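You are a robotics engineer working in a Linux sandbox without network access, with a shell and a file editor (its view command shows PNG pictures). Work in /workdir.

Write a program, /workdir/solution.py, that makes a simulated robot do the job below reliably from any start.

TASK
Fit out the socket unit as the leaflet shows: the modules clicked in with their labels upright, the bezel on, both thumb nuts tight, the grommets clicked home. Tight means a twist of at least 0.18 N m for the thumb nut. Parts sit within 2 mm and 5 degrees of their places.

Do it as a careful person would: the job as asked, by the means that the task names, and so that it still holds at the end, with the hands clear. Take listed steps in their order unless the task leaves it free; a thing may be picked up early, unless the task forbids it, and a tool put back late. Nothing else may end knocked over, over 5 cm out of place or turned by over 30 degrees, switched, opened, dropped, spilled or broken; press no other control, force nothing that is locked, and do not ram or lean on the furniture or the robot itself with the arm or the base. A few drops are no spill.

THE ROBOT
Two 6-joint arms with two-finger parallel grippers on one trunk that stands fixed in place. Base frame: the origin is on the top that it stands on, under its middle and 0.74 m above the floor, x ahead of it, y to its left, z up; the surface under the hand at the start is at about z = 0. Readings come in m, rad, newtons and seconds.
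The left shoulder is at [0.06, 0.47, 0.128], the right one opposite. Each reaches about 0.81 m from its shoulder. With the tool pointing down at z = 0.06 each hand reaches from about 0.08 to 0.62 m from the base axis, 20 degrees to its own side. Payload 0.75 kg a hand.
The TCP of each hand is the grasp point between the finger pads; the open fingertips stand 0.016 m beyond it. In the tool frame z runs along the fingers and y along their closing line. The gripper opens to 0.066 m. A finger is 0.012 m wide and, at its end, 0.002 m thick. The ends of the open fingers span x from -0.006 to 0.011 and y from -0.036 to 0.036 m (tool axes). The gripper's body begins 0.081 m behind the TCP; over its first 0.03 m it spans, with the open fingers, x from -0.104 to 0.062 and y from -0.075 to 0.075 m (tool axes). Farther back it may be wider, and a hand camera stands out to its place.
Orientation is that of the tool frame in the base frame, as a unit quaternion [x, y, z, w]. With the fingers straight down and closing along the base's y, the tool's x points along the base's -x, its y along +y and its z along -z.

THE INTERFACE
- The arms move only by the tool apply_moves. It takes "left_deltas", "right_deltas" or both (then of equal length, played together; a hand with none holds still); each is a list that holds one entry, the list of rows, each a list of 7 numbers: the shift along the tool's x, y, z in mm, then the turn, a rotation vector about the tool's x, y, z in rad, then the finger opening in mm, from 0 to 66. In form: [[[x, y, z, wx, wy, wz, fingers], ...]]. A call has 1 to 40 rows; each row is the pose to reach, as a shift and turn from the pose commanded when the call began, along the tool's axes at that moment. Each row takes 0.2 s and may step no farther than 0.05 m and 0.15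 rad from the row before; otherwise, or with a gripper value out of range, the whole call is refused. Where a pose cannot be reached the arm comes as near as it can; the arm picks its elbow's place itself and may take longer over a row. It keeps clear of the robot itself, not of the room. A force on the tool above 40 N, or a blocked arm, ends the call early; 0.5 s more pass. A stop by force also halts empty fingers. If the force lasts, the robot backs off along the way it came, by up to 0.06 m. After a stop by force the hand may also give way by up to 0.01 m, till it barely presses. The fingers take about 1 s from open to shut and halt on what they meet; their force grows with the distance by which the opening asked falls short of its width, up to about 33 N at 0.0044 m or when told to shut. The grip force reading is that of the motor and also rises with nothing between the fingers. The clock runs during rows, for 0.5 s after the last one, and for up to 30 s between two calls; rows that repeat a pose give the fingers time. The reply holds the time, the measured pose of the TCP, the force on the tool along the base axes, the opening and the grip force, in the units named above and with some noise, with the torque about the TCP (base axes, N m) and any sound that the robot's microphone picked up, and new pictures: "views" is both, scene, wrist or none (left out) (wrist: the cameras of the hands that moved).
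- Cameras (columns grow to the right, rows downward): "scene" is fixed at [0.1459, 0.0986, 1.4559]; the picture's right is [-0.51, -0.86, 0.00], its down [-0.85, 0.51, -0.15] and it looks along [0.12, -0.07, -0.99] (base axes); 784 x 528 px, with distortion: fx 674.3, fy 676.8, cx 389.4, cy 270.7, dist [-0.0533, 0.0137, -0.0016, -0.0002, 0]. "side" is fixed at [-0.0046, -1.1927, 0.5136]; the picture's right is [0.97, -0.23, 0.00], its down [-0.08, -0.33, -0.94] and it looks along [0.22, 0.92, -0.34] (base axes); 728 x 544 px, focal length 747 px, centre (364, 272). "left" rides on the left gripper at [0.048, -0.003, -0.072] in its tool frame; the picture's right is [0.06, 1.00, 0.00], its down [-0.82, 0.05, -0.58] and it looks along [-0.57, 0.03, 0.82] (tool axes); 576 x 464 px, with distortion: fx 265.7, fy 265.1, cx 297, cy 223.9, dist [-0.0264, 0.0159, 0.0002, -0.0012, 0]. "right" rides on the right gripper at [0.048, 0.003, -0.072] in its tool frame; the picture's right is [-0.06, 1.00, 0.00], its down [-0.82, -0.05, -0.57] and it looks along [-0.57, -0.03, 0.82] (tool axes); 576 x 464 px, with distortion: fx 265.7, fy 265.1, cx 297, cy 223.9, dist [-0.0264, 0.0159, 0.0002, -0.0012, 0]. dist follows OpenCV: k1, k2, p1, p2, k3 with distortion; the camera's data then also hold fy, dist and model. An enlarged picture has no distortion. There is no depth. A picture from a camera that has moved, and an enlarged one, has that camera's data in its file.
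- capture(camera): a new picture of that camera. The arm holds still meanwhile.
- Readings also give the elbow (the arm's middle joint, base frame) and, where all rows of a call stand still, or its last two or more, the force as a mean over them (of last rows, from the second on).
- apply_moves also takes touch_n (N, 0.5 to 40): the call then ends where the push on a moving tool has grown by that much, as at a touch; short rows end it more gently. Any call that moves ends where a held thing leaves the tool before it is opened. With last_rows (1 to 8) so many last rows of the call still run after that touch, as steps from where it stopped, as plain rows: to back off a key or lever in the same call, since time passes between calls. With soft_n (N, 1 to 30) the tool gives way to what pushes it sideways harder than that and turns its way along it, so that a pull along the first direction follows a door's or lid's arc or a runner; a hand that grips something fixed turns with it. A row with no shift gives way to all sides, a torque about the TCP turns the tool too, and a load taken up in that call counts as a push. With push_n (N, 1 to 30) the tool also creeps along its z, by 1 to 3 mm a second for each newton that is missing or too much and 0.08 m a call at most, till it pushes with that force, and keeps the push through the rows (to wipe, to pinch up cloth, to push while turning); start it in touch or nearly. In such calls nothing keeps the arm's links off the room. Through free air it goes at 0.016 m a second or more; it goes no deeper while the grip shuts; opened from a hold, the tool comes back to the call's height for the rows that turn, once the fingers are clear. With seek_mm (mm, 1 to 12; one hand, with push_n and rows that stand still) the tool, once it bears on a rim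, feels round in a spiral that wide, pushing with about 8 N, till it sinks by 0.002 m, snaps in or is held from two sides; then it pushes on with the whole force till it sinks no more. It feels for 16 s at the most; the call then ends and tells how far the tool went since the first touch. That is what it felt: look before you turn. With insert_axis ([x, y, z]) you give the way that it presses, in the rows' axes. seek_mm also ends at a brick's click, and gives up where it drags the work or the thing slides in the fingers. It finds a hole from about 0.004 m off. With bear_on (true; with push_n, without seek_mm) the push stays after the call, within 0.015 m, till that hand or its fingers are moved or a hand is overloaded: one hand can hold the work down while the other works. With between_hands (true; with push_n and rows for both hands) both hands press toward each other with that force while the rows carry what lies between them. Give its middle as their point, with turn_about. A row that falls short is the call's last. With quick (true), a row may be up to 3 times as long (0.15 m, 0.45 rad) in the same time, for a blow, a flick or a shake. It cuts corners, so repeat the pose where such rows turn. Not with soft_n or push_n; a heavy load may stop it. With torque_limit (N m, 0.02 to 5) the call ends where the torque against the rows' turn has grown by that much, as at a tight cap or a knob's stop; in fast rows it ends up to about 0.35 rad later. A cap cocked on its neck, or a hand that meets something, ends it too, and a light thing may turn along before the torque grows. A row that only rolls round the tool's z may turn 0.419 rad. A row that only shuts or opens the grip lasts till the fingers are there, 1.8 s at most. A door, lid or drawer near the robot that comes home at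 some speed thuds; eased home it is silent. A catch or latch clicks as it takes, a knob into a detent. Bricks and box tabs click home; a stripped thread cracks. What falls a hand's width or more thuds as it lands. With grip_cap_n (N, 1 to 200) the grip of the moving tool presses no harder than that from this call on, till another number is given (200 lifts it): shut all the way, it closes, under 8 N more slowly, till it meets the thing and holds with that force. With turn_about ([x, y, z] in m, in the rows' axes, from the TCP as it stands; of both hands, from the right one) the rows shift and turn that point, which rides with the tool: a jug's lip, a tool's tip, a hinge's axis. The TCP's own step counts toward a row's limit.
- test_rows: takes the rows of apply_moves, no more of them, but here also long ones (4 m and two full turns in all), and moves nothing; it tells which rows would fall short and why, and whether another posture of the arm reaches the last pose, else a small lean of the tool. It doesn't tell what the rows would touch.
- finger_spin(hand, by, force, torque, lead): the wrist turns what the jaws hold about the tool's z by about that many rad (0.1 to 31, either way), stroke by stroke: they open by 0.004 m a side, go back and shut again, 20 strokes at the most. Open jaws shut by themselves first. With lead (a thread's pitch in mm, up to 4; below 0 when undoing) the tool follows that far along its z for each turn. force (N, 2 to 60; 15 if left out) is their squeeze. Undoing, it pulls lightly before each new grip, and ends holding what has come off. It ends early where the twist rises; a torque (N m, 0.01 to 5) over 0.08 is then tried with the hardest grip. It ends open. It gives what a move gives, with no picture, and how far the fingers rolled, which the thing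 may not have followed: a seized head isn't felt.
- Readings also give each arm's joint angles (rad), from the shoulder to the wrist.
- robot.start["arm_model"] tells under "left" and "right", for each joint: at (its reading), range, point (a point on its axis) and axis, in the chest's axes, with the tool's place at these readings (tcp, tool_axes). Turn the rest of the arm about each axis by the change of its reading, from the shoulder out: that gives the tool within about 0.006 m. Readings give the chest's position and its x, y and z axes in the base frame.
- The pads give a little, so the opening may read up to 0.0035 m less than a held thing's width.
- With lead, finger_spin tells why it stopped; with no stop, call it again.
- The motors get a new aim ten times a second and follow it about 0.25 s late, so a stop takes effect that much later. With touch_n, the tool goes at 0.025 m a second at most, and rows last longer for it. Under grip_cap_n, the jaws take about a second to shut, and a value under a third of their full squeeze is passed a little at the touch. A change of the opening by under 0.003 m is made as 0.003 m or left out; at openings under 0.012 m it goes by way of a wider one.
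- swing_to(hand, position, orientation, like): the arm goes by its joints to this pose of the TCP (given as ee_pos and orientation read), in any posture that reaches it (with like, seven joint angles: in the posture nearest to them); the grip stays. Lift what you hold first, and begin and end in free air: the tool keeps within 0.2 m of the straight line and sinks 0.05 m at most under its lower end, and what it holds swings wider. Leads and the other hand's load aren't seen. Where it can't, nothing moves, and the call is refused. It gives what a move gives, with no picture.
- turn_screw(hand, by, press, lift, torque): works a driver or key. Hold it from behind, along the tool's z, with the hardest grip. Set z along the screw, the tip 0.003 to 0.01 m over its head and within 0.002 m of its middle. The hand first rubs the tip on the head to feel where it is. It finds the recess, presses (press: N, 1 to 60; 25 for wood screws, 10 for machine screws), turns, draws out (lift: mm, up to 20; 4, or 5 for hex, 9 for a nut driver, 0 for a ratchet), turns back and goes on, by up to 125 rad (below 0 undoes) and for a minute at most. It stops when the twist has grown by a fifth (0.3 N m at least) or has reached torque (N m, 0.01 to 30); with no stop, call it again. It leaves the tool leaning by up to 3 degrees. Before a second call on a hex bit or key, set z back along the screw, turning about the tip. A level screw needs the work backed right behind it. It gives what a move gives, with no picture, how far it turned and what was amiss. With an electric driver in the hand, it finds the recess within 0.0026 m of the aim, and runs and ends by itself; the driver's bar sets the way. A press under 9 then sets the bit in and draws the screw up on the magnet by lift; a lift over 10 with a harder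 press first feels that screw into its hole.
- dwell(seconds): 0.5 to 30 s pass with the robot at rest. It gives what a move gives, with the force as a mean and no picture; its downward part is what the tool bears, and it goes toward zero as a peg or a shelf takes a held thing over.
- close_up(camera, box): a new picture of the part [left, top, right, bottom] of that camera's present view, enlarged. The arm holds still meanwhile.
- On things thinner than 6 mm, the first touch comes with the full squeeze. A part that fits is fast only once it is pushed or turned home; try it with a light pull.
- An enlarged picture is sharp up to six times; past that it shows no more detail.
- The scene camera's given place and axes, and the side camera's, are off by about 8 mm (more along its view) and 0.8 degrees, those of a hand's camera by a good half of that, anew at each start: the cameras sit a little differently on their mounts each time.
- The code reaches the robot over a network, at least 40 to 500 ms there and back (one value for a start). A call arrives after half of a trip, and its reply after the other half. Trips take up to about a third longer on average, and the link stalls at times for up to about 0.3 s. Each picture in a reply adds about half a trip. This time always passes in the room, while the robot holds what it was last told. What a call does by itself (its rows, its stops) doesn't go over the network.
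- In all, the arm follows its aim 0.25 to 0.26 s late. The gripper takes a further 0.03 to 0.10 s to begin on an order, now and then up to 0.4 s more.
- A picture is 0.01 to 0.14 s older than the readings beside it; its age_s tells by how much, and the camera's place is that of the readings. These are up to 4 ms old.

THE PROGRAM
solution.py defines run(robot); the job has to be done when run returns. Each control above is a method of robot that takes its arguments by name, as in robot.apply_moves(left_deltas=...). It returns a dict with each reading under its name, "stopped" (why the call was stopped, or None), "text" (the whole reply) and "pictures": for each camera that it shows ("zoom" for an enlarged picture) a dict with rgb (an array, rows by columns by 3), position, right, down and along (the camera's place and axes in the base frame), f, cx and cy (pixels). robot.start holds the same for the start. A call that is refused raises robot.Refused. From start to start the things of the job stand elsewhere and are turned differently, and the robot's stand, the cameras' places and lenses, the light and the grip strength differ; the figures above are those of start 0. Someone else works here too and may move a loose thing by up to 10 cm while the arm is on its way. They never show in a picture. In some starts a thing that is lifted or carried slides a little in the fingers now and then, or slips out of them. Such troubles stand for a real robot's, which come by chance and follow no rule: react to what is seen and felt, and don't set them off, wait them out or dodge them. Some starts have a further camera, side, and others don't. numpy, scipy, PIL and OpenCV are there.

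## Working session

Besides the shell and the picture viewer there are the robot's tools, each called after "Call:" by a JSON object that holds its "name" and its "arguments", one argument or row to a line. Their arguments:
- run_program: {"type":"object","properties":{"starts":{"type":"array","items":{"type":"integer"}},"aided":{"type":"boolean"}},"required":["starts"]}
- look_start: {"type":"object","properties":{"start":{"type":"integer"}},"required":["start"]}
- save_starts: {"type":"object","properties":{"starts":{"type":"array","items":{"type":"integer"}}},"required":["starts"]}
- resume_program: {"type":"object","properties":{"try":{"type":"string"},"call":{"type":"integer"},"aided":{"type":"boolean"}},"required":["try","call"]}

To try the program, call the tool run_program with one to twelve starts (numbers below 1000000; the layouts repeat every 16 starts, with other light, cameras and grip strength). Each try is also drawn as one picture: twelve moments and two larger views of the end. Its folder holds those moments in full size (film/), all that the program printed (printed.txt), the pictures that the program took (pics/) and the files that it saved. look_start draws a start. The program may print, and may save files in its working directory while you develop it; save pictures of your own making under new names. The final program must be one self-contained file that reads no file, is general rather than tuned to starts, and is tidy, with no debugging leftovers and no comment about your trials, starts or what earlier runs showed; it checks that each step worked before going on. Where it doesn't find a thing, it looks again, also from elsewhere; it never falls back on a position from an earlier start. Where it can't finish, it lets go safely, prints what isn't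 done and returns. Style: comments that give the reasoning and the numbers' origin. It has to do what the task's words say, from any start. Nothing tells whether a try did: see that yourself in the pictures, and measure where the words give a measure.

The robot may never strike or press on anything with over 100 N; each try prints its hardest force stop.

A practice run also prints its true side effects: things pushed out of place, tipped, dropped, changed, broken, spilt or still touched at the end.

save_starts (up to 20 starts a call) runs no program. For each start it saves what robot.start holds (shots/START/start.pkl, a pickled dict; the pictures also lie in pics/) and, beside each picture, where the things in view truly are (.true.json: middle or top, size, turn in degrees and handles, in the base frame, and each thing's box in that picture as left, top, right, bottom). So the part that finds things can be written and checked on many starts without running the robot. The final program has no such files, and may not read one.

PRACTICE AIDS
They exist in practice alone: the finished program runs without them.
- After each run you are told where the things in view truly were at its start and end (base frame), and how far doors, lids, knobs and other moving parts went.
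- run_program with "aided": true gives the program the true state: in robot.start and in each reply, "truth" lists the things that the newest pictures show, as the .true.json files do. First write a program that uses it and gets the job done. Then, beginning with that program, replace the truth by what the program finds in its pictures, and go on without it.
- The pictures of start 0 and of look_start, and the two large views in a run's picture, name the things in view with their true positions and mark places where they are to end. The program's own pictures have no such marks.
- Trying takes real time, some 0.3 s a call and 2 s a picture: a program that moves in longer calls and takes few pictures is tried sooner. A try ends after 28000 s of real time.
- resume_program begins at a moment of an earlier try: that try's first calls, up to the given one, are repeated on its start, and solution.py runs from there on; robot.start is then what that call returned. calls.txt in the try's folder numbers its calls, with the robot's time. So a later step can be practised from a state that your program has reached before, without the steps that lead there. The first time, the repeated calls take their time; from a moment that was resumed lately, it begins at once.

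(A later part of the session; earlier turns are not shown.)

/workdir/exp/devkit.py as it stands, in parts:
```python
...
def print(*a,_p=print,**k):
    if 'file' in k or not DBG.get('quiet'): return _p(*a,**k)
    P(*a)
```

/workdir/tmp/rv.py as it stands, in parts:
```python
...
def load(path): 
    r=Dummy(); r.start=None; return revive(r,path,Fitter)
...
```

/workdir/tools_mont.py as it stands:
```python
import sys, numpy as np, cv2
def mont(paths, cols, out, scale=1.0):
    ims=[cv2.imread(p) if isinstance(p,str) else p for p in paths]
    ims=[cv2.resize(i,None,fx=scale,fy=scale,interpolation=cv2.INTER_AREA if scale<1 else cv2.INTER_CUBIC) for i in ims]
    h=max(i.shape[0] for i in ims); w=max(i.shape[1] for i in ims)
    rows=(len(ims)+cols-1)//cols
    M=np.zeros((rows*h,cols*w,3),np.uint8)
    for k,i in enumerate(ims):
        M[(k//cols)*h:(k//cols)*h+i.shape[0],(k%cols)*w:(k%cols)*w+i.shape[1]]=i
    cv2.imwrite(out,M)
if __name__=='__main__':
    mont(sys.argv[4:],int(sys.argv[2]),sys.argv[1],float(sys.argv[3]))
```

Call:
{"name": "run_program", "arguments": {
  "starts": [69,70,71,72,73,75,76,77,78,90]
}}

```text
start 69: the program ran to its end; ended at 3743 s after 1749 calls; force stops 2, the hardest at 42 N; side effects: none; picture: runs/036_start69/film.png
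truly, at the start (base frame, m): socket unit housing middle [0.171, -0.148, 0.033], turned 85.0 degrees; bezel middle [0.456, -0.051, 0.019], turned -89.0 degrees; mains socket module middle [0.462, 0.365, 0.02], turned 78.0 degrees; mains socket module middle [0.227, 0.238, 0.02], turned -173.0 degrees; switch module middle [0.207, 0.084, 0.02], turned -44.0 degrees; charging module middle [0.301, -0.266, 0.011], turned 26.0 degrees; laptop module middle [0.174, -0.351, 0.011], turned -137.0 degrees; video module middle [0.451, 0.183, 0.011], turned 171.0 degrees; network module middle [0.55, -0.228, 0.011], turned -53.0 degrees; network module middle [0.318, -0.156, 0.011], turned -144.0 degrees; audio module middle [0.309, -0.021, 0.011], turned 100.0 degrees; thumb nut middle [0.353, -0.42, 0.007], turned -24.0 degrees; cable grommet middle [0.316, 0.04, 0.014], turned 52.0 degrees; thumb nut middle [0.51, -0.307, 0.007], turned -19.0 degrees; cable grommet middle [0.294, 0.125, 0.014], turned -3.0 degrees; bezel rest middle [0.456, -0.051, 0.007], turned -89.0 degrees
truly, at the end (base frame, m): socket unit housing middle [0.171, -0.149, 0.033], turned 85.0 degrees; bezel middle [0.171, -0.149, 0.05], turned 85.0 degrees; mains socket module middle [0.147, -0.147, 0.035], turned -95.0 degrees; mains socket module middle [0.144, -0.193, 0.035], turned 85.0 degrees; switch module middle [0.151, -0.101, 0.035], turned 85.0 degrees; charging module middle [0.189, -0.208, 0.035], turned 85.0 degrees; laptop module middle [0.191, -0.185, 0.035], turned 85.0 degrees; video module middle [0.193, -0.162, 0.035], turned 85.0 degrees; network module middle [0.195, -0.139, 0.035], turned 85.0 degrees; network module middle [0.197, -0.116, 0.035], turned 85.0 degrees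; audio module middle [0.199, -0.094, 0.035], turned 85.0 degrees; thumb nut middle [0.353, -0.42, 0.007], turned -24.0 degrees; cable grommet middle [0.316, 0.04, 0.014], turned 52.0 degrees; thumb nut middle [0.2, -0.256, 0.068], turned 35.0 degrees; cable grommet middle [0.294, 0.125, 0.014], turned -3.0 degrees
Trying anew: the first thumb nut isn't in its place.
Trying anew: the first thumb nut wasn't found.
Trying anew: the first thumb nut wasn't found.
Trying anew: the first thumb nut wasn't found.
Trying anew: the first thumb nut wasn't found.
Trying anew: the first thumb nut wasn't found.
Trying anew: the first thumb nut wasn't found.
Trying anew: the first thumb nut wasn't found.
Trying anew: the first thumb nut wasn't found.
Trying anew: the first thumb nut wasn't found.
Trying anew: the first thumb nut wasn't found.
Trying anew: the first thumb nut wasn't found.
Trying anew: the first thumb nut wasn't found.
Trying anew: the first thumb nut wasn't found.
Trying anew: the first thumb nut wasn't found.
Trying anew: the first thumb nut wasn't found.
Trying anew: the first thumb nut wasn't found.
Not done: first thumb nut, second thumb nut, first grommet, second grommet.

start 70: the program ran to its end; ended at 2434 s after 1123 calls; force stops 0; side effects: none; picture: runs/036_start70/film.png
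truly, at the start (base frame, m): socket unit housing middle [0.195, 0.004, 0.033], turned -109.0 degrees; bezel middle [0.428, 0.083, 0.019], turned -92.0 degrees; mains socket module middle [0.2, 0.31, 0.02], turned -124.0 degrees; mains socket module middle [0.291, 0.321, 0.02], turned -24.0 degrees; switch module middle [0.289, 0.209, 0.02], turned 120.0 degrees; charging module middle [0.149, -0.316, 0.011], turned -72.0 degrees; laptop module middle [0.177, -0.215, 0.011], turned -116.0 degrees; video module middle [0.048, 0.119, 0.011], turned 104.0 degrees; network module middle [0.369, -0.122, 0.011], turned 61.0 degrees; network module middle [0.31, -0.326, 0.011], turned -142.0 degrees; audio module middle [0.49, -0.099, 0.011], turned -84.0 degrees; thumb nut middle [0.251, -0.186, 0.007], turned 72.0 degrees; cable grommet middle [0.395, 0.261, 0.014], turned -150.0 degrees; thumb nut middle [0.375, -0.226, 0.007], turned 137.0 degrees; cable grommet middle [0.29, 0.459, 0.014], turned 29.0 degrees; bezel rest middle [0.428, 0.083, 0.007], turned -92.0 degrees
truly, at the end (base frame, m): socket unit housing middle [0.195, 0.004, 0.033], turned -109.0 degrees; bezel middle [0.194, 0.004, 0.05], turned -109.0 degrees; mains socket module middle [0.232, 0.04, 0.035], turned -110.0 degrees; mains socket module middle [0.217, -0.004, 0.035], turned -109.0 degrees; switch module middle [0.202, -0.047, 0.035], turned -110.0 degrees; charging module middle [0.192, 0.066, 0.035], turned -109.0 degrees; laptop module middle [0.184, 0.044, 0.035], turned -109.0 degrees; video module middle [0.176, 0.023, 0.035], turned -109.0 degrees; network module middle [0.169, 0.001, 0.035], turned -109.0 degrees; network module middle [0.161, -0.021, 0.035], turned -109.0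 degrees; audio module middle [0.154, -0.042, 0.035], turned -109.0 degrees; thumb nut middle [0.132, -0.08, 0.061], turned 35.0 degrees; cable grommet middle [0.186, -0.099, 0.049], turned 164.0 degrees; thumb nut middle [0.199, 0.109, 0.061], turned -166.0 degrees; cable grommet middle [0.252, 0.09, 0.049], turned -17.0 degrees
Trying anew: the yellow network module isn't where it was.
The socket unit is fitted out.

start 71: the program ran to its end; ended at 3637 s after 1686 calls; force stops 0; side effects: none; picture: runs/036_start71/film.png
truly, at the start (base frame, m): socket unit housing middle [0.147, 0.015, 0.033], turned 97.0 degrees; bezel middle [0.421, 0.04, 0.019], turned -87.0 degrees; mains socket module middle [0.332, 0.367, 0.02], turned 9.0 degrees; mains socket module middle [0.374, 0.273, 0.02], turned -129.0 degrees; switch module middle [0.236, 0.227, 0.02], turned -135.0 degrees; charging module middle [0.177, -0.257, 0.011], turned 67.0 degrees; laptop module middle [0.279, -0.06, 0.011], turned 34.0 degrees; video module middle [0.41, 0.398, 0.011], turned 19.0 degrees; network module middle [0.242, -0.328, 0.011], turned 96.0 degrees; network module middle [0.319, -0.246, 0.011], turned 81.0 degrees; audio module middle [0.393, -0.344, 0.011], turned -175.0 degrees; thumb nut middle [0.074, -0.171, 0.007], turned 62.0 degrees; cable grommet middle [0.12, 0.238, 0.014], turned -99.0 degrees; thumb nut middle [0.344, -0.131, 0.007], turned -105.0 degrees; cable grommet middle [0.137, 0.3, 0.014], turned 142.0 degrees; bezel rest middle [0.421, 0.04, 0.007], turned -87.0 degrees
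truly, at the end (base frame, m): socket unit housing middle [0.147, 0.015, 0.033], turned 97.0 degrees; bezel middle [0.146, 0.016, 0.05], turned 97.0 degrees; mains socket module middle [0.129, -0.034, 0.035], turned -83.0 degrees; mains socket module middle [0.123, 0.012, 0.035], turned 97.0 degrees; switch module middle [0.118, 0.058, 0.035], turned 97.0 degrees; charging module middle [0.178, -0.039, 0.035], turned 97.0 degrees; laptop module middle [0.175, -0.016, 0.035], turned 97.0 degrees; video module middle [0.172, 0.007, 0.035], turned 97.0 degrees; network module middle [0.169, 0.03, 0.035], turned 97.0 degrees; network module middle [0.166, 0.052, 0.035], turned 97.0 degrees; audio module middle [0.163, 0.075, 0.035], turned 97.0 degrees; thumb nut middle [0.19, -0.08, 0.061], turned 30.0 degrees; cable grommet middle [0.12, 0.238, 0.014], turned -99.0 degrees; thumb nut middle [0.215, 0.03, 0.013], turned -83.0 degrees; cable grommet middle [0.137, 0.3, 0.014], turned 142.0 degrees
Trying anew: the left arm was stopped: stopped in row 11 (left hand): the held thing left the tool; the commanded pose is now the measured one.
Trying anew: the second thumb nut wasn't found.
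Trying anew: the second thumb nut wasn't found.
Trying anew: the second thumb nut wasn't found.
Trying anew: the second thumb nut wasn't found.
Trying anew: the second thumb nut wasn't found.
Trying anew: the second thumb nut wasn't found.
Trying anew: the second thumb nut wasn't found.
Trying anew: the second thumb nut wasn't found.
Trying anew: the second thumb nut wasn't found.
Trying anew: the second thumb nut wasn't found.
Trying anew: the second thumb nut wasn't found.
Trying anew: the second thumb nut wasn't found.
Trying anew: the second thumb nut wasn't found.
Trying anew: the second thumb nut wasn't found.
Trying anew: the second thumb nut wasn't found.
Trying anew: the second thumb nut wasn't found.
Not done: second thumb nut, first grommet, second grommet.

start 72: the program ran to its end; ended at 1914 s after 1094 calls; force stops 0; side effects: none; picture: runs/036_start72/film.png
truly, at the start (base frame, m): socket unit housing middle [0.21, 0.065, 0.033], turned 89.0 degrees; bezel middle [0.428, 0.01, 0.019], turned -108.0 degrees; mains socket module middle [0.267, 0.436, 0.02], turned 3.0 degrees; mains socket module middle [0.105, 0.273, 0.02], turned -143.0 degrees; switch module middle [0.457, 0.479, 0.02], turned -73.0 degrees; charging module middle [0.167, -0.133, 0.011], turned 12.0 degrees; laptop module middle [0.461, -0.266, 0.011], turned 173.0 degrees; video module middle [0.289, 0.249, 0.011], turned -57.0 degrees; network module middle [0.312, -0.183, 0.011], turned 109.0 degrees; network module middle [0.49, -0.192, 0.011], turned -14.0 degrees; audio module middle [0.219, -0.279, 0.011], turned 49.0 degrees; thumb nut middle [0.239, -0.116, 0.007], turned -133.0 degrees; cable grommet middle [0.455, 0.245, 0.014],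 turned -6.0 degrees; thumb nut middle [0.403, -0.214, 0.007], turned 36.0 degrees; cable grommet middle [0.391, 0.253, 0.014], turned -62.0 degrees; bezel rest middle [0.428, 0.01, 0.007], turned -108.0 degrees
truly, at the end (base frame, m): socket unit housing middle [0.209, 0.065, 0.033], turned 89.0 degrees; bezel middle [0.21, 0.065, 0.05], turned 89.0 degrees; mains socket module middle [0.186, 0.065, 0.035], turned -91.0 degrees; mains socket module middle [0.185, 0.019, 0.035], turned -91.0 degrees; switch module middle [0.187, 0.111, 0.035], turned 88.0 degrees; charging module middle [0.231, 0.007, 0.035], turned 89.0 degrees; laptop module middle [0.232, 0.03, 0.035], turned 89.0 degrees; video module middle [0.233, 0.053, 0.035], turned 89.0 degrees; network module middle [0.233, 0.076, 0.035], turned 89.0 degrees; network module middle [0.234, 0.099, 0.035], turned 89.0 degrees; audio module middle [0.234, 0.122, 0.035], turned 89.0 degrees; thumb nut middle [0.243, 0.164, 0.061], turned -143.0 degrees; cable grommet middle [0.181, -0.035, 0.049], turned -60.0 degrees; thumb nut middle [0.238, -0.036, 0.061], turned 50.0 degrees; cable grommet middle [0.186, 0.165, 0.049], turned -83.0 degrees
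Trying anew: the fingers missed the laptop module.
The socket unit is fitted out.

start 73: the program ran to its end; ended at 2106 s after 1181 calls; force stops 0; side effects: none; picture: runs/036_start73/film.png
truly, at the start (base frame, m): socket unit housing middle [0.232, -0.009, 0.033], turned -85.0 degrees; bezel middle [0.419, 0.064, 0.019], turned -95.0 degrees; mains socket module middle [0.144, 0.283, 0.02], turned 150.0 degrees; mains socket module middle [0.093, 0.117, 0.02], turned 50.0 degrees; switch module middle [0.401, 0.336, 0.02], turned -158.0 degrees; charging module middle [0.194, -0.255, 0.011], turned -8.0 degrees; laptop module middle [0.166, -0.353, 0.011], turned -12.0 degrees; video module middle [0.282, 0.191, 0.011], turned -44.0 degrees; network module middle [0.322, -0.213, 0.011], turned -137.0 degrees; network module middle [0.3, -0.38, 0.011], turned -101.0 degrees; audio module middle [0.461, -0.126, 0.011], turned -52.0 degrees; thumb nut middle [0.387, -0.147, 0.007], turned 77.0 degrees; cable grommet middle [0.394, 0.432, 0.014], turned 56.0 degrees; thumb nut middle [0.313, -0.283, 0.007], turned 155.0 degrees; cable grommet middle [0.311, 0.358, 0.014], turned -151.0 degrees; bezel rest middle [0.419, 0.064, 0.007], turned -95.0 degrees
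truly, at the end (base frame, m): socket unit housing middle [0.231, -0.009, 0.033], turned -86.0 degrees; bezel middle [0.23, -0.009, 0.05], turned -86.0 degrees; mains socket module middle [0.254, -0.007, 0.035], turned 94.0 degrees; mains socket module middle [0.251, 0.039, 0.035], turned 94.0 degrees; switch module middle [0.258, -0.053, 0.035], turned -86.0 degrees; charging module middle [0.203, 0.047, 0.035], turned -86.0 degrees; laptop module middle [0.205, 0.024, 0.035], turned -86.0 degrees; video module middle [0.206, 0.001, 0.035], turned -86.0 degrees; network module middle [0.208, -0.022, 0.035], turned -86.0 degrees; network module middle [0.21, -0.045, 0.035], turned -86.0 degrees; audio module middle [0.212, -0.068, 0.035], turned -86.0 degrees; thumb nut middle [0.192, 0.089, 0.061], turned -79.0 degrees; cable grommet middle [0.249, 0.093, 0.049], turned 7.0 degrees; thumb nut middle [0.207, -0.111, 0.061], turned 179.0 degrees; cable grommet middle [0.264, -0.106, 0.049], turned -138.0 degrees
The socket unit is fitted out.

start 75: the program ran to its end; ended at 2257 s after 1132 calls; force stops 0; side effects: none; picture: runs/036_start75/film.png
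truly, at the start (base frame, m): socket unit housing middle [0.209, 0.077, 0.033], turned -64.0 degrees; bezel middle [0.45, 0.112, 0.019], turned -89.0 degrees; mains socket module middle [0.243, 0.462, 0.02], turned -137.0 degrees; mains socket module middle [0.298, 0.297, 0.02], turned -91.0 degrees; switch module middle [0.37, 0.291, 0.02], turned -86.0 degrees; charging module middle [0.39, -0.066, 0.011], turned 3.0 degrees; laptop module middle [0.228, -0.275, 0.011], turned -77.0 degrees; video module middle [0.261, 0.38, 0.011], turned 15.0 degrees; network module middle [0.46, -0.083, 0.011], turned -168.0 degrees; network module middle [0.233, -0.192, 0.011], turned 64.0 degrees; audio module middle [0.301, -0.296, 0.011], turned -174.0 degrees; thumb nut middle [0.346, -0.137, 0.007], turned 87.0 degrees; cable grommet middle [0.171, 0.28, 0.014], turned -177.0 degrees; thumb nut middle [0.373, -0.227, 0.007], turned -98.0 degrees; cable grommet middle [0.461, 0.487, 0.014], turned 3.0 degrees; bezel rest middle [0.45, 0.112, 0.007], turned -89.0 degrees
truly, at the end (base frame, m): socket unit housing middle [0.208, 0.077, 0.033], turned -64.0 degrees; bezel middle [0.208, 0.078, 0.05], turned -64.0 degrees; mains socket module middle [0.229, 0.088, 0.035], turned 116.0 degrees; mains socket module middle [0.209, 0.129, 0.035], turned -64.0 degrees; switch module middle [0.25, 0.046, 0.035], turned -64.0 degrees; charging module middle [0.162, 0.118, 0.035], turned -64.0 degrees; laptop module middle [0.172, 0.098, 0.035], turned -64.0 degrees; video module middle [0.182, 0.077, 0.035], turned -64.0 degrees; network module middle [0.192, 0.057, 0.035], turned -64.0 degrees; network module middle [0.203, 0.036, 0.035], turned -64.0 degrees; audio module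 middle [0.213, 0.015, 0.035], turned -64.0 degrees; thumb nut middle [0.136, 0.153, 0.061], turned 90.0 degrees; cable grommet middle [0.276, -0.001, 0.049], turned 168.0 degrees; thumb nut middle [0.225, -0.026, 0.061], turned -87.0 degrees; cable grommet middle [0.187, 0.178, 0.049], turned 10.0 degrees
Trying anew: the first thumb nut has caught on its way in.
The socket unit is fitted out.

start 76: the program ran to its end; ended at 1496 s after 810 calls; force stops 0; side effects: none; picture: runs/036_start76/film.png
truly, at the start (base frame, m): socket unit housing middle [0.194, -0.152, 0.033], turned -103.0 degrees; bezel middle [0.456, -0.09, 0.019], turned -89.0 degrees; mains socket module middle [0.139, 0.244, 0.02], turned -151.0 degrees; mains socket module middle [0.304, 0.076, 0.02], turned -57.0 degrees; switch module middle [0.509, 0.221, 0.02], turned 163.0 degrees; charging module middle [0.151, -0.338, 0.011], turned 88.0 degrees; laptop module middle [0.325, -0.047, 0.011], turned 176.0 degrees; video module middle [0.349, 0.161, 0.011], turned 13.0 degrees; network module middle [0.259, -0.49, 0.011], turned -52.0 degrees; network module middle [0.422, -0.36, 0.011], turned -94.0 degrees; audio module middle [0.387, -0.479, 0.011], turned 159.0 degrees; thumb nut middle [0.34, -0.12, 0.007], turned -96.0 degrees; cable grommet middle [0.322, 0.303, 0.014], turned 84.0 degrees; thumb nut middle [0.433, -0.277, 0.007], turned -117.0 degrees; cable grommet middle [0.19, 0.049, 0.014], turned -48.0 degrees; bezel rest middle [0.456, -0.09, 0.007], turned -89.0 degrees
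truly, at the end (base frame, m): socket unit housing middle [0.194, -0.152, 0.033], turned -103.0 degrees; bezel middle [0.456, -0.09, 0.019], turned -89.0 degrees; mains socket module middle [0.217, -0.158, 0.035], turned 77.0 degrees; mains socket module middle [0.227, -0.113, 0.035], turned -103.0 degrees; switch module middle [0.207, -0.202, 0.035], turned -103.0 degrees; charging module middle [0.184, -0.091, 0.035], turned -103.0 degrees; laptop module middle [0.179, -0.113, 0.035], turned -103.0 degrees; video module middle [0.174, -0.136, 0.035], turned -103.0 degrees; network module middle [0.169, -0.158, 0.035], turned -103.0 degrees; network module middle [0.164, -0.181, 0.035], turned -103.0 degrees; audio module middle [0.385, -0.48, 0.011], turned 159.0 degrees; thumb nut middle [0.34, -0.12, 0.007], turned -96.0 degrees; cable grommet middle [0.322, 0.303, 0.014], turned 84.0 degrees; thumb nut middle [0.433, -0.277, 0.007], turned -117.0 degrees; cable grommet middle [0.19, 0.049, 0.014], turned -48.0 degrees
Trying anew: the right arm fell short of its goal.
Trying anew: the right arm has no clear way.
Trying anew: the right arm has no clear way.
Trying anew: the right arm has no clear way.
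Trying anew: the right arm has no clear way.
Trying anew: the right arm has no clear way.
Trying anew: the right arm has no clear way.
Trying anew: the right arm has no clear way.
Trying anew: the right arm has no clear way.
Trying anew: the right arm has no clear way.
Trying anew: the right arm has no clear way.
Trying anew: the right arm has no clear way.
Trying anew: the right arm has no clear way.
Trying anew: the right arm has no clear way.
Trying anew: the right arm has no clear way.
Trying anew: the right arm has no clear way.
Trying anew: the right arm has no clear way.
Trying anew: the right arm has no clear way.
Trying anew: the right arm has no clear way.
Not done: audio module, bezel, first thumb nut, second thumb nut, first grommet, second grommet.

start 77: the program ran to its end; ended at 1867 s after 1101 calls; force stops 0; side effects: none; picture: runs/036_start77/film.png
truly, at the start (base frame, m): socket unit housing middle [0.207, -0.019, 0.033], turned -60.0 degrees; bezel middle [0.434, -0.063, 0.019], turned -87.0 degrees; mains socket module middle [0.398, 0.272, 0.02], turned -3.0 degrees; mains socket module middle [0.142, 0.308, 0.02], turned 79.0 degrees; switch module middle [0.135, 0.185, 0.02], turned -40.0 degrees; charging module middle [0.411, -0.364, 0.011], turned 91.0 degrees; laptop module middle [0.34, -0.317, 0.011], turned -16.0 degrees; video module middle [0.3, 0.182, 0.011], turned 112.0 degrees; network module middle [0.313, -0.239, 0.011], turned 49.0 degrees; network module middle [0.112, -0.204, 0.011], turned -141.0 degrees; audio module middle [0.194, -0.327, 0.011], turned 155.0 degrees; thumb nut middle [0.453, -0.423, 0.007], turned 97.0 degrees; cable grommet middle [0.51, 0.115, 0.014], turned 3.0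 degrees; thumb nut middle [0.458, -0.236, 0.007], turned 123.0 degrees; cable grommet middle [0.346, 0.398, 0.014], turned 112.0 degrees; bezel rest middle [0.434, -0.063, 0.007], turned -87.0 degrees
truly, at the end (base frame, m): socket unit housing middle [0.207, -0.019, 0.033], turned -60.0 degrees; bezel middle [0.207, -0.019, 0.05], turned -60.0 degrees; mains socket module middle [0.227, -0.007, 0.035], turned -60.0 degrees; mains socket module middle [0.204, 0.032, 0.035], turned 120.0 degrees; switch module middle [0.251, -0.047, 0.035], turned -59.0 degrees; charging module middle [0.158, 0.019, 0.035], turned -60.0 degrees; laptop module middle [0.169, -0.001, 0.035], turned -60.0 degrees; video module middle [0.181, -0.021, 0.035], turned -60.0 degrees; network module middle [0.193, -0.041, 0.035], turned -60.0 degrees; network module middle [0.204, -0.061, 0.035], turned -60.0 degrees; audio module middle [0.216, -0.081, 0.035], turned -60.0 degrees; thumb nut middle [0.231, -0.121, 0.061], turned 18.0 degrees; cable grommet middle [0.179, 0.08, 0.049], turned -151.0 degrees; thumb nut middle [0.13, 0.051, 0.061], turned 173.0 degrees; cable grommet middle [0.28, -0.092, 0.049], turned -163.0 degrees
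Trying anew: the charging module isn't where it was.
Trying anew: the left arm fell short of its goal.
The socket unit is fitted out.

start 78: the program ran to its end; ended at 2483 s after 1727 calls; force stops 1, the hardest at 42 N; side effects: none; picture: runs/036_start78/film.png
truly, at the start (base frame, m): socket unit housing middle [0.129, 0.07, 0.033], turned -90.0 degrees; bezel middle [0.336, -0.047, 0.019], turned -92.0 degrees; mains socket module middle [0.52, 0.244, 0.02], turned -46.0 degrees; mains socket module middle [0.255, 0.374, 0.02], turned 8.0 degrees; switch module middle [0.364, 0.201, 0.02], turned -3.0 degrees; charging module middle [0.131, -0.199, 0.011], turned -126.0 degrees; laptop module middle [0.453, -0.187, 0.011], turned -170.0 degrees; video module middle [0.435, 0.225, 0.011], turned -162.0 degrees; network module middle [0.35, -0.241, 0.011], turned 132.0 degrees; network module middle [0.235, -0.227, 0.011], turned 13.0 degrees; audio module middle [0.307, -0.328, 0.011], turned -43.0 degrees; thumb nut middle [0.138, -0.335, 0.007], turned -106.0 degrees; cable grommet middle [0.253, 0.154, 0.014], turned -54.0 degrees; thumb nut middle [0.092, -0.105, 0.007], turned -128.0 degrees; cable grommet middle [0.251, 0.226, 0.014], turned -101.0 degrees; bezel rest middle [0.336, -0.047, 0.007], turned -92.0 degrees
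truly, at the end (base frame, m): socket unit housing middle [0.129, 0.07, 0.033], turned -90.0 degrees; bezel middle [0.128, 0.07, 0.05], turned -91.0 degrees; mains socket module middle [0.153, 0.07, 0.035], turned 89.0 degrees; mains socket module middle [0.153, 0.116, 0.035], turned -91.0 degrees; switch module middle [0.152, 0.024, 0.035], turned -90.0 degrees; charging module middle [0.106, 0.128, 0.035], turned -91.0 degrees; laptop module middle [0.106, 0.105, 0.035], turned -90.0 degrees; video module middle [0.106, 0.082, 0.035], turned -90.0 degrees; network module middle [0.106, 0.059, 0.035], turned -90.0 degrees; network module middle [0.105, 0.036, 0.035], turned -90.0 degrees; audio module middle [0.105, 0.013, 0.035], turned -90.0 degrees; thumb nut middle [0.097, -0.03, 0.061], turned -121.0 degrees; cable grommet middle [0.154, -0.03, 0.049], turned -106.0 degrees; thumb nut middle [0.099, 0.17, 0.061], turned -172.0 degrees; cable grommet middle [0.156, 0.17, 0.049], turned -95.0 degrees
Trying anew: the left arm fell short of its goal.
The socket unit is fitted out.

start 90: the program ran to its end; ended at 2151 s after 1123 calls; force stops 1, the hardest at 40 N; side effects: none; picture: runs/036_start90/film.png
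truly, at the start (base frame, m): socket unit housing middle [0.159, 0.045, 0.033], turned -105.0 degrees; bezel middle [0.374, -0.025, 0.019], turned -94.0 degrees; mains socket module middle [0.299, 0.184, 0.02], turned -177.0 degrees; mains socket module middle [0.367, 0.154, 0.02], turned -97.0 degrees; switch module middle [0.039, 0.303, 0.02], turned -149.0 degrees; charging module middle [0.251, -0.162, 0.011], turned 95.0 degrees; laptop module middle [0.229, -0.357, 0.011], turned -46.0 degrees; video module middle [0.403, 0.262, 0.011], turned -93.0 degrees; network module middle [0.066, -0.198, 0.011], turned -25.0 degrees; network module middle [0.415, -0.335, 0.011], turned -84.0 degrees; audio module middle [0.142, -0.207, 0.011], turned 176.0 degrees; thumb nut middle [0.233, -0.249, 0.007], turned -61.0 degrees; cable grommet middle [0.006, 0.164, 0.014], turned -65.0 degrees; thumb nut middle [0.325, -0.247, 0.007], turned 79.0 degrees; cable grommet middle [0.255, 0.368, 0.014], turned -127.0 degrees; bezel rest middle [0.374, -0.025, 0.007], turned -94.0 degrees
truly, at the end (base frame, m): socket unit housing middle [0.158, 0.044, 0.033], turned -105.0 degrees; bezel middle [0.157, 0.044, 0.05], turned -105.0 degrees; mains socket module middle [0.181, 0.038, 0.035], turned 75.0 degrees; mains socket module middle [0.193, 0.082, 0.035], turned -105.0 degrees; switch module middle [0.169, -0.006, 0.035], turned -105.0 degrees; charging module middle [0.15, 0.106, 0.035], turned -105.0 degrees; laptop module middle [0.144, 0.084, 0.035], turned -105.0 degrees; video module middle [0.138, 0.061, 0.035], turned -105.0 degrees; network module middle [0.132, 0.039, 0.035], turned -105.0 degrees; network module middle [0.127, 0.017, 0.035], turned -105.0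 degrees; audio module middle [0.121, -0.005, 0.035], turned -105.0 degrees; thumb nut middle [0.102, -0.044, 0.061], turned -103.0 degrees; cable grommet middle [0.157, -0.059, 0.049], turned -58.0 degrees; thumb nut middle [0.154, 0.149, 0.061], turned 52.0 degrees; cable grommet middle [0.209, 0.134, 0.049], turned -169.0 degrees
The socket unit is fitted out.
```

```bash
cd /workdir; grep -B16 -m1 "isn't in its" runs/036_start69/out.txt | cut -c1-200; echo; grep -B6 -A6 -m1 "left the tool" runs/036_start71/out.txt | cut -c1-200; echo; grep -B8 -A8 -m1 "fell short" runs/036_start76/out.txt | cut -c1-200; echo;  grep -B10 -A3 -m1 "caught" runs/036_start75/out.txt | cut -c1-200; grep "==" runs/036_start78/out.txt
```

```text
    204 measure_housing housing 0.76 [ 0.25 -1.86  0.95  0.22  0.4  -0.39]
    205 inspect 0.73 [-0.07 -0.03  0.26 -0.03 -0.18  0.  ]
    206 sight 0.64 [-0.02  0.3  -0.67  0.1   0.39  0.14]
   lined 0.024 0.0011
    207 inspect 0.78 [ 0.07  0.   -0.16 -0.16 -0.11  0.  ]
    208 sight 0.68 [-0.24 -0.3   0.75  0.15  0.36  0.07]
   lined 0.014 0.0004
   lower 0.012 [-0.27  0.25 10.45  3.   -0.64 -6.26] [ 3.6  5.1 -0.4]
   seek [-0.27  0.16  5.  ] [-9.6 -0.3  9.4] the right tool went since the first touch: [0.0002, -0.0007, -0.0002] stops so far: 2, the hardest at 42 N
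    209 inspect 0.84 [-0.01  0.06  0.69 -1.58  1.18  0.06]
   in 6.0365
    210 measure_housing housing 0.72 [ 0.07 -0.74 -0.64 -0.48 -0.74 -0.17]
    211 proud 0.00 [  4.03   2.72 -17.19   1.06  -5.02   0.55]
    212 proud 0.00 [  4.09   3.43 -21.49   0.69  -0.98   0.22]
    213 proud 0.17 [ 0.58  0.92 -4.45  0.32 -0.16 -0.  ]
   proud [  0.   -17.19   0.   -16.49   0.17   6.55]
Trying anew: the first thumb nut isn't in its place.

    251 measure second thumb nut 0.74 [ -0.15   0.15  -1.14   0.02   0.06 -59.77]
    252 measure second thumb nut 0.42 [  4.79  -1.55   7.2   -4.86 103.17 -86.65]
   face second thumb nut 0.0 1.0
   grip 0.0269 0.028
    253 inspect 0.81 [-0.35 -0.59 -0.5   0.19  0.03 -0.  ]
second thumb nut left 0 0 1 None
Trying anew: the left arm was stopped: stopped in row 11 (left hand): the held thing left the tool; the commanded pose is now the measured one.
Trying anew: the second thumb nut wasn't found.
Trying anew: the second thumb nut wasn't found.
Trying anew: the second thumb nut wasn't found.
Trying anew: the second thumb nut wasn't found.
Trying anew: the second thumb nut wasn't found.
Trying anew: the second thumb nut wasn't found.

== survey call 152 t=360 wall=295 cpu=55 [[1.8, 0.9, 2.2, 1.0, 1.4, 1.2, 1.7, 0.7, 0.8], [1.3, 0.8, 0.9, 0.6, 1.3, 1.4, 0.6, 1.0]] [] 4
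   MISS [ 0.   -0.02  0.02  0.   -0.02 -0.  ]
    2 measure first mains module 0.82 [ 0.62 -0.67 -0.95  0.09 -0.17 -0.04]
   face first mains module 3.8933 5.2162
   MISS [-0.   -0.01  0.03 -0.   -0.01  0.  ]
   MISS [-0.   -0.01  0.02 -0.   -0.01  0.  ]
   grip 0.0443 0.0453
   MISS [ 0.    0.01 -0.03 -0.    0.02 -0.  ]
Trying anew: the right arm fell short of its goal.
first mains module right 90 -12 0 None
    3 inspect 0.73 [ 0.22 -0.61  1.59  0.07  0.51 -0.07]
    4 measure_housing housing 0.69 [-0.69  0.15 -0.41 -0.22 -0.53 -0.13]
    5 inspect 0.74 [ 0.03 -0.03 -0.05  0.1  -0.14 -0.01]
    6 sight 0.56 [-0.05 -0.25  0.06 -0.26 -0.42  0.14]
   lined 0.043 0.0009
    7 inspect 0.72 [-0.02  0.02  0.05  0.15  0.06  0.08]
    8 sight 0.62 [ 1.15 -0.15 -0.42  0.29  0.7   0.16]

    216 inspect 0.77 [ 0.01 -0.06 -0.12  0.31 -0.01 -0.  ]
    217 sight 0.65 [ 0.12  0.01  0.15 -0.06 -0.1  -0.  ]
   lined 0.024 0.0006
    218 inspect 0.72 [ 0.02  0.01  0.04 -0.15 -0.24 -0.  ]
    219 sight 0.65 [-0.06 -0.07 -0.15  0.05  0.04  0.05]
   lined 0.014 0.0005
   lower 0.012 [-0.37 -0.81 13.14 -1.87 -4.65 -1.42] [-1.6  5.3 -1.9]
   seek [ 2.87 -1.78  6.76] [-0.7  1.1  0.3] the left tool went since the first touch: [0.002, 0.0016, -0.0038] stopped in row 2 (left hand): it sank and bears again, or is held from two sides; the co
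    220 inspect 0.82 [ 0.47 -1.06  0.25 10.88  5.23 -0.07]
   in 10.4531
Trying anew: the first thumb nut has caught on its way in.
first thumb nut left 0 0 0 None
    221 inspect 0.75 [ 0.22 -0.29 -0.5  -0.28 -0.19  0.  ]
    222 measure_housing housing 0.72 [-1.68  1.08  0.02  0.02  0.1  -0.06]
== survey call 100 t=226 wall=251 cpu=44 [[1.9, 1.0, 0.4, 1.1, 1.8, 1.7, 0.6, 0.9], [1.2, 1.3, 1.7, 1.7, 1.3, 1.0, 1.1, 2.2, 1.2]] [] 4
== first mains module True call 146 t=316 wall=289 cpu=49
== second mains module True call 196 t=401 wall=335 cpu=60
== switch module True call 236 t=454 wall=366 cpu=64
== charging module True call 301 t=553 wall=429 cpu=76
== laptop module True call 392 t=708 wall=523 cpu=92
== video module True call 477 t=838 wall=604 cpu=106
== blue network module True call 549 t=976 wall=669 cpu=115
== yellow network module True call 623 t=1117 wall=743 cpu=124
== audio module True call 698 t=1242 wall=808 cpu=131
== bezel True call 743 t=1291 wall=837 cpu=135
== first thumb nut True call 838 t=1471 wall=949 cpu=138
== second thumb nut True call 1639 t=2338 wall=1446 cpu=151
== first grommet True call 1681 t=2402 wall=1476 cpu=155
== second grommet True call 1725 t=2473 wall=1511 cpu=162
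```

```bash
cd /workdir; sed -n '/== first thumb/,/== second thumb/p' runs/036_start78/out.txt | grep -v "inspect\|sight\|lined" | cut -c1-170 | awk 'NR<50 || NR%6==0' | head -80; echo; grep -B12 -A3 -m1 "no clear" runs/036_start76/out.txt | cut -c1-200
```

```text
== first thumb nut True call 838 t=1471 wall=949 cpu=138
    213 measure second thumb nut 0.76 [ 2.12 -0.57  0.11  0.06 -0.08 -0.  ]
   face second thumb nut 0.0 1.0
   grip 0.027 0.028
second thumb nut right 0 0 0 None
    216 measure_housing housing 0.73 [-0.98 -1.41 -0.14  0.92 -0.5   0.29]
   lower 0.012 [-0.02  0.22 12.33  4.39 -1.69  1.15] [0.2 2.4 3. ]
   seek [1.14 0.85 4.01] [ -0.9 -18.1   9. ] the right tool went since the first touch: [-0.0002, 0.0005, -0.0016] stops so far: 1, the hardest at 42 N
   in 5.6961
    222 measure_housing housing 0.75 [-0.52 -0.12  0.08 -0.18  0.69  0.17]
    223 proud 0.77 [ 0.59  0.25  5.2   0.05 -0.9  -0.  ]
    224 proud 0.77 [ 0.59  0.23  0.28  0.03 -0.9  -0.  ]
    225 proud 0.77 [ 0.61  0.19 -5.54  0.   -0.9   0.01]
   proud [0.77 5.2  0.77 5.28 0.77 5.46]
   twists [0.   0.04 0.01 0.01 0.03 0.02]
   stroke [ 1.07 -0.64 -1.97] [0.3 0.4 0.2] 0.026 0.0169 -0.507 -0.7 -0.4 stops so far: 1, the hardest at 42 N
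   stroke [ 0.22  0.47 -1.4 ] [0.3 6.  0.5] 0.0255 0.0228 -0.409 -0.7 -0.4 stops so far: 1, the hardest at 42 N
   stroke [ 0.43  0.07 -1.2 ] [0.  0.3 0.2] 0.0275 0.0441 -0.4068 -0.7 -0.4 stops so far: 1, the hardest at 42 N
   stroke [ 0.62 -0.06 -0.93] [1.3 5.5 0. ] 0.0265 -0.0229 -0.4096 -0.7 -0.4 stops so far: 1, the hardest at 42 N
   stroke [ 0.36 -0.11 -0.87] [-0.7 -0.5  0.1] 0.0257 0.0197 -0.4033 -0.7 -0.4 stops so far: 1, the hardest at 42 N
   stroke [ 0.55 -0.23 -0.5 ] [ 0.4  2.1 -0.2] 0.0275 0.0161 -0.4097 -0.7 -0.4 stops so far: 1, the hardest at 42 N
   stroke [ 0.72 -0.15 -0.43] [1.2 4.  0.5] 0.0267 0.0262 -0.4117 -0.7 -0.4 stops so far: 1, the hardest at 42 N
   stroke [ 0.6  -0.25 -0.35] [-0.3 -1.2  0.8] 0.0257 0.0181 -0.4124 -0.7 -0.4 stops so far: 1, the hardest at 42 N
   stroke [ 0.73 -0.55 -0.32] [0.6 1.2 0.4] 0.0275 0.0238 -0.4062 -0.7 -0.4 stops so far: 1, the hardest at 42 N
   stroke [ 0.93 -0.44 -0.12] [-0.9 -3.6  0.7] 0.0265 0.0434 -0.4078 -0.7 -0.4 stops so far: 1, the hardest at 42 N
   stroke [ 0.94 -0.65  0.28] [ 0.2 -4.4 -0.1] 0.0257 0.0928 -0.4167 -0.7 -0.4 stops so far: 1, the hardest at 42 N
   stroke [ 0.75 -0.54  0.38] [-0.3 -1.5 -0.9] 0.0275 0.037 -0.4117 -0.7 -0.4 stops so far: 1, the hardest at 42 N
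   stroke [ 0.73 -0.13  0.48] [0.3 0.8 0.2] 0.0267 0.0557 -0.4062 -0.7 -0.4 stops so far: 1, the hardest at 42 N
   stroke [ 0.95 -0.54  0.68] [ 0.  -1.7  0. ] 0.0257 0.0379 -0.4137 -0.7 -0.4 stops so far: 1, the hardest at 42 N
   stroke [ 0.82 -0.24  0.75] [0.2 2.4 0.8] 0.0275 0.0459 -0.4125 -0.7 -0.4 stops so far: 1, the hardest at 42 N
   stroke [0.74 0.28 1.18] [-0.5 -1.9 -0.4] 0.0267 -0.0415 -0.4058 -0.7 -0.4 stops so far: 1, the hardest at 42 N
   stroke [0.4  0.89 1.35] [0.6 3.  1.3] 0.0257 0.0637 -0.4094 -0.7 -0.4 stops so far: 1, the hardest at 42 N
   stroke [0.54 0.3  1.38] [ 1.4 -0.7 -0.2] 0.0278 0.026 -0.4046 -0.7 -0.4 stops so far: 1, the hardest at 42 N
   stroke [0.52 0.28 1.35] [-0.4 -1.9 -0.3] 0.0267 -0.0078 -0.4062 -0.7 -0.4 stops so far: 1, the hardest at 42 N
   stroke [0.42 0.28 1.45] [0.8 3.7 2.7] 0.0257 0.0427 -0.4076 -0.7 -0.4 stops so far: 1, the hardest at 42 N
   stroke [0.32 0.48 1.45] [ 0.3 -1.4 -0.2] 0.0275 -0.0168 -0.4028 -0.7 -0.4 stops so far: 1, the hardest at 42 N
   stroke [0.31 0.69 1.45] [ 0.4 -0.8  0.9] 0.027 0.0137 -0.4093 -0.7 -0.4 stops so far: 1, the hardest at 42 N
   stroke [0.42 0.38 1.25] [ 0.1 -1.5  0.3] 0.0257 0.0056 -0.4076 -0.7 -0.4 stops so far: 1, the hardest at 42 N
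   stroke [0.1  1.21 1.46] [0.7 6.2 0.3] 0.0275 0.0741 -0.4107 -0.7 -0.4 stops so far: 1, the hardest at 42 N
   stroke [ 0.93 -0.44  1.15] [ 0.  -1.7  0.4] 0.0265 0.0059 -0.4082 -0.7 -0.4 stops so far: 1, the hardest at 42 N
   stroke [0.41 0.49 1.36] [-1.1 -2.4  0.9] 0.0257 0.0138 -0.4051 -0.7 -0.4 stops so far: 1, the hardest at 42 N
   stroke [0.54 0.1  1.48] [0.4 0.8 1.3] 0.0275 0.0961 -0.4091 -0.7 -0.4 stops so far: 1, the hardest at 42 N
   stroke [0.64 0.2  1.48] [-0.3 -1.1  0.4] 0.0267 -0.0566 -0.4065 -0.7 -0.4 stops so far: 1, the hardest at 42 N
   stroke [0.32 0.38 1.45] [-1.1 -2.3 -0.2] 0.0257 0.0496 -0.4073 -0.7 -0.4 stops so far: 1, the hardest at 42 N
   stroke [0.22 0.78 1.55] [0.5 2.5 0. ] 0.0278 -0.0002 -0.4052 -0.7 -0.4 stops so far: 1, the hardest at 42 N
   stroke [0.21 0.79 1.45] [-1.  -0.1 -1.1] 0.027 -0.0288 -0.4033 -0.7 -0.4 stops so far: 1, the hardest at 42 N
   stroke [0.43 0.26 1.45] [-0.5  0.5  0.2] 0.0257 -0.0369 -0.4112 -0.7 -0.4 stops so far: 1, the hardest at 42 N
   stroke [0.55 0.18 1.58] [-0.5 -0.2 -0.2] 0.0278 -0.083 -0.4098 -0.7 -0.4 stops so far: 1, the hardest at 42 N
   stroke [0.52 0.38 1.55] [ 1.  -0.7 -0.4] 0.0267 0.0501 -0.4106 -0.7 -0.4 stops so far: 1, the hardest at 42 N
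   stroke [0.03 0.87 1.64] [0.1 1.8 1.2] 0.0275 0.0326 -0.4099 -0.7 -0.4 stops so far: 1, the hardest at 42 N
   stroke [0.43 0.16 1.25] [ 0.1 -0.4  0.1] 0.0278 0.0393 -0.4113 -0.7 -0.4 stops so far: 1, the hardest at 42 N
   stroke [0.44 0.4  1.68] [ 0.  -1.   0.4] 0.0278 -0.0197 -0.4042 -0.7 -0.4 stops so far: 1, the hardest at 42 N
   stroke [0.54 0.2  1.38] [ 0.2 -0.1  1. ] 0.0278 -0.0142 -0.4046 -0.7 -0.4 stops so far: 1, the hardest at 42 N
   stroke [0.1  0.99 1.25] [0.7 5.1 1.1] 0.0275 0.0621 -0.4087 -0.7 -0.4 stops so far: 1, the hardest at 42 N
    230 measure_housing housing 0.75 [-0.11  0.27 -0.04 -0.25  0.15  0.01]
   stroke [ 0.95  0.49 -0.68] [ 0.5  5.5 -0.2] 0.0255 -0.0124 -0.506 -0.7 -0.4 stops so far: 1, the hardest at 42 N
   stroke [ 1.34 -0.02  0.19] [0.2 0.8 0. ] 0.0265 0.045 -0.4124 -0.7 -0.4 stops so far: 1, the hardest at 42 N
   stroke [ 1.2  -0.59  1.42] [1.6 4.7 2.5] 0.0257 -0.0221 -0.4057 -0.7 -0.4 stops so far: 1, the hardest at 42 N
   stroke [ 0.87 -0.01  1.69] [-0.5 -2.4  0.2] 0.0257 -0.0436 -0.4035 -0.7 -0.4 stops so far: 1, the hardest at 42 N
   stroke [0.47 0.41 1.79] [1.1 1.9 0.6] 0.026 0.0107 -0.4089 -0.7 -0.4 stops so far: 1, the hardest at 42 N
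   stroke [0.47 0.61 1.99] [1.1 2.6 0.5] 0.0275 0.0164 -0.4014 -0.7 -0.4 stops so far: 1, the hardest at 42 N
   stroke [ 1.18 -0.31  1.59] [0.1 2.9 2.4] 0.0275 0.093 -0.4145 -0.7 -0.4 stops so far: 1, the hardest at 42 N
   stroke [1.08 0.09 1.99] [0.8 3.5 2.6] 0.0265 0.0408 -0.4111 -0.7 -0.4 stops so far: 1, the hardest at 42 N
   stroke [0.87 0.31 1.89] [ 0.2 -1.3 -0.4] 0.027 0.046 -0.4099 -0.7 -0.4 stops so far: 1, the hardest at 42 N
   stroke [0.95 0.32 1.6 ] [ 0.5 -0.2 -0.2] 0.0267 0.0633 -0.4066 -0.7 -0.4 stops so far: 1, the hardest at 42 N
   stroke [1.06 0.4  1.69] [-0.9 -1.3 -0.2] 0.0257 0.027 -0.4058 -0.7 -0.4 stops so far: 1, the hardest at 42 N
    237 proud 0.74 [ 0.67  0.4  -9.01 -0.56 -0.83 -0.  ]
   proud [0.76 1.55 0.76 1.63 0.76 1.72]
   stroke [ 0.2   0.36 -0.2 ] [-0.9 -1.8  1.5] 0.0275 0.0348 -0.4084 -0.7 -0.4 stops so far: 1, the hardest at 42 N
   stroke [ 0.46 -0.51  0.93] [0.1 1.1 0.3] 0.027 0.0599 -0.4146 -0.7 -0.4 stops so far: 1, the hardest at 42 N
   stroke [0.32 0.18 1.2 ] [ 2.  -2.3  2.2] 0.0253 0.4373 -0.6049 -0.7 -0.4 stops so far: 1, the hardest at 42 N
== second thumb nut True call 1639 t=2338 wall=1446 cpu=151

   lower 0.0089 [ 0.91  1.27 12.02  6.86 -2.65 -4.22] [0.4 1.  8.5]
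   press right 13 [ 0.4   0.38 10.25  2.87 -0.58 -2.55] [ 0.2 -0.7  9.8] 
   press right 16 [ 0.39  0.38  9.55  2.89 -0.59 -4.13] [ 2.2  5.2 19. ] 
   press right 19 [ 0.47  0.18  7.94  4.5   0.76 -2.44] [ 1.3  4.2 16.6] 
   press right 22 [ 0.39  0.48  4.28 -2.69  0.31 -2.36] [ 2.   8.1 17.2] 
   press right 25 [0.34 0.18 0.35 1.8  1.42 3.42] [ 2.5  6.9 18.9] heard: snap
   press right 28 [ 0.18  0.68 -0.37  3.76 -4.81  3.4 ] [ 1.9  6.6 33.1] 
== yellow network module True call 773 t=1396 wall=848 cpu=126
    167 measure audio module 0.79 [ 0.2  -0.97 -0.03 -0.    0.24 -0.19]
   grip 0.0437 0.0448
    168 inspect 0.82 [ -1.52   0.22   2.08  -8.13 -22.73  -0.3 ]
audio module right 0 -90 0 [ 0.32 -0.26  0.01]
Trying anew: the right arm has no clear way.
audio module right 0 -90 0 [ 0.32 -0.26  0.01]
Trying anew: the right arm has no clear way.
audio module right 0 -90 0 [ 0.32 -0.26  0.01]
```

```bash
cd /workdir; R=runs/036_start69; python tools_mont.py tmp/m.png 4 1 $R/dbg209.jpg $R/dbg210.jpg $R/dbg211.jpg $R/dbg213.jpg; ls runs/036_start71/pics | tail -30 | tr '\n' ' '
```

```text
890_zoom.json 890_zoom.png 893_right.json 893_right.png 896_zoom.json 896_zoom.png 899_zoom.json 899_zoom.png 903_zoom.json 903_zoom.png 909_right.json 909_right.png 911_zoom.json 911_zoom.png 971_right.json 971_right.png 973_zoom.json 973_zoom.png 976_scene.json 976_scene.png 978_zoom.json 978_zoom.png 984_zoom.json 984_zoom.png 987_zoom.json 987_zoom.png 996_scene.json 996_scene.png 998_zoom.json 998_zoom.png 
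```

View /workdir/tmp/m.png

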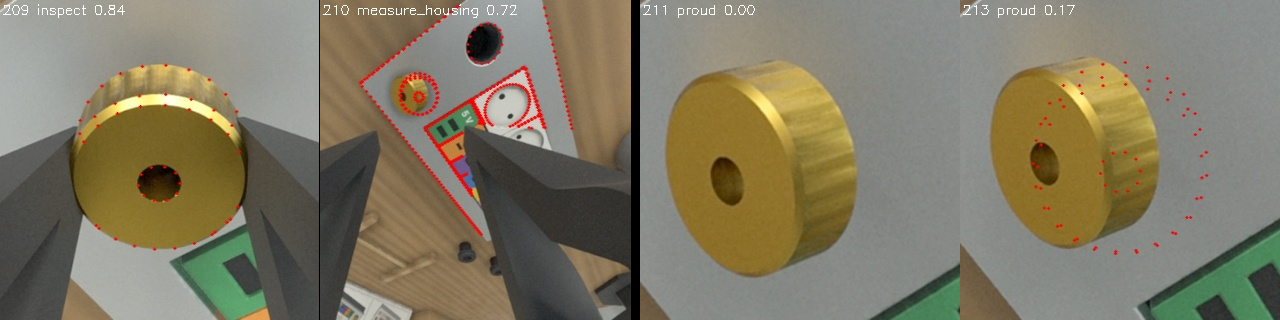

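```bash
cd /workdir; grep "== bezel" runs/036_start69/out.txt; python - <<'EOF'
import pickle
L=pickle.load(open('/workdir/runs/036_start69/log.pkl','rb'))
print([j+1 for j,(n,k,r,dt) in enumerate(L) if 'seek_mm' in k])
L=pickle.load(open('/workdir/runs/036_start71/log.pkl','rb'))
print([j+1 for j,(n,k,r,dt) in enumerate(L) if 'left the tool' in r['text']])
EOF
```

```text
== bezel True call 812 t=1613 wall=970 cpu=140
[202, 276, 448, 540, 745, 797, 840]
[957]
```

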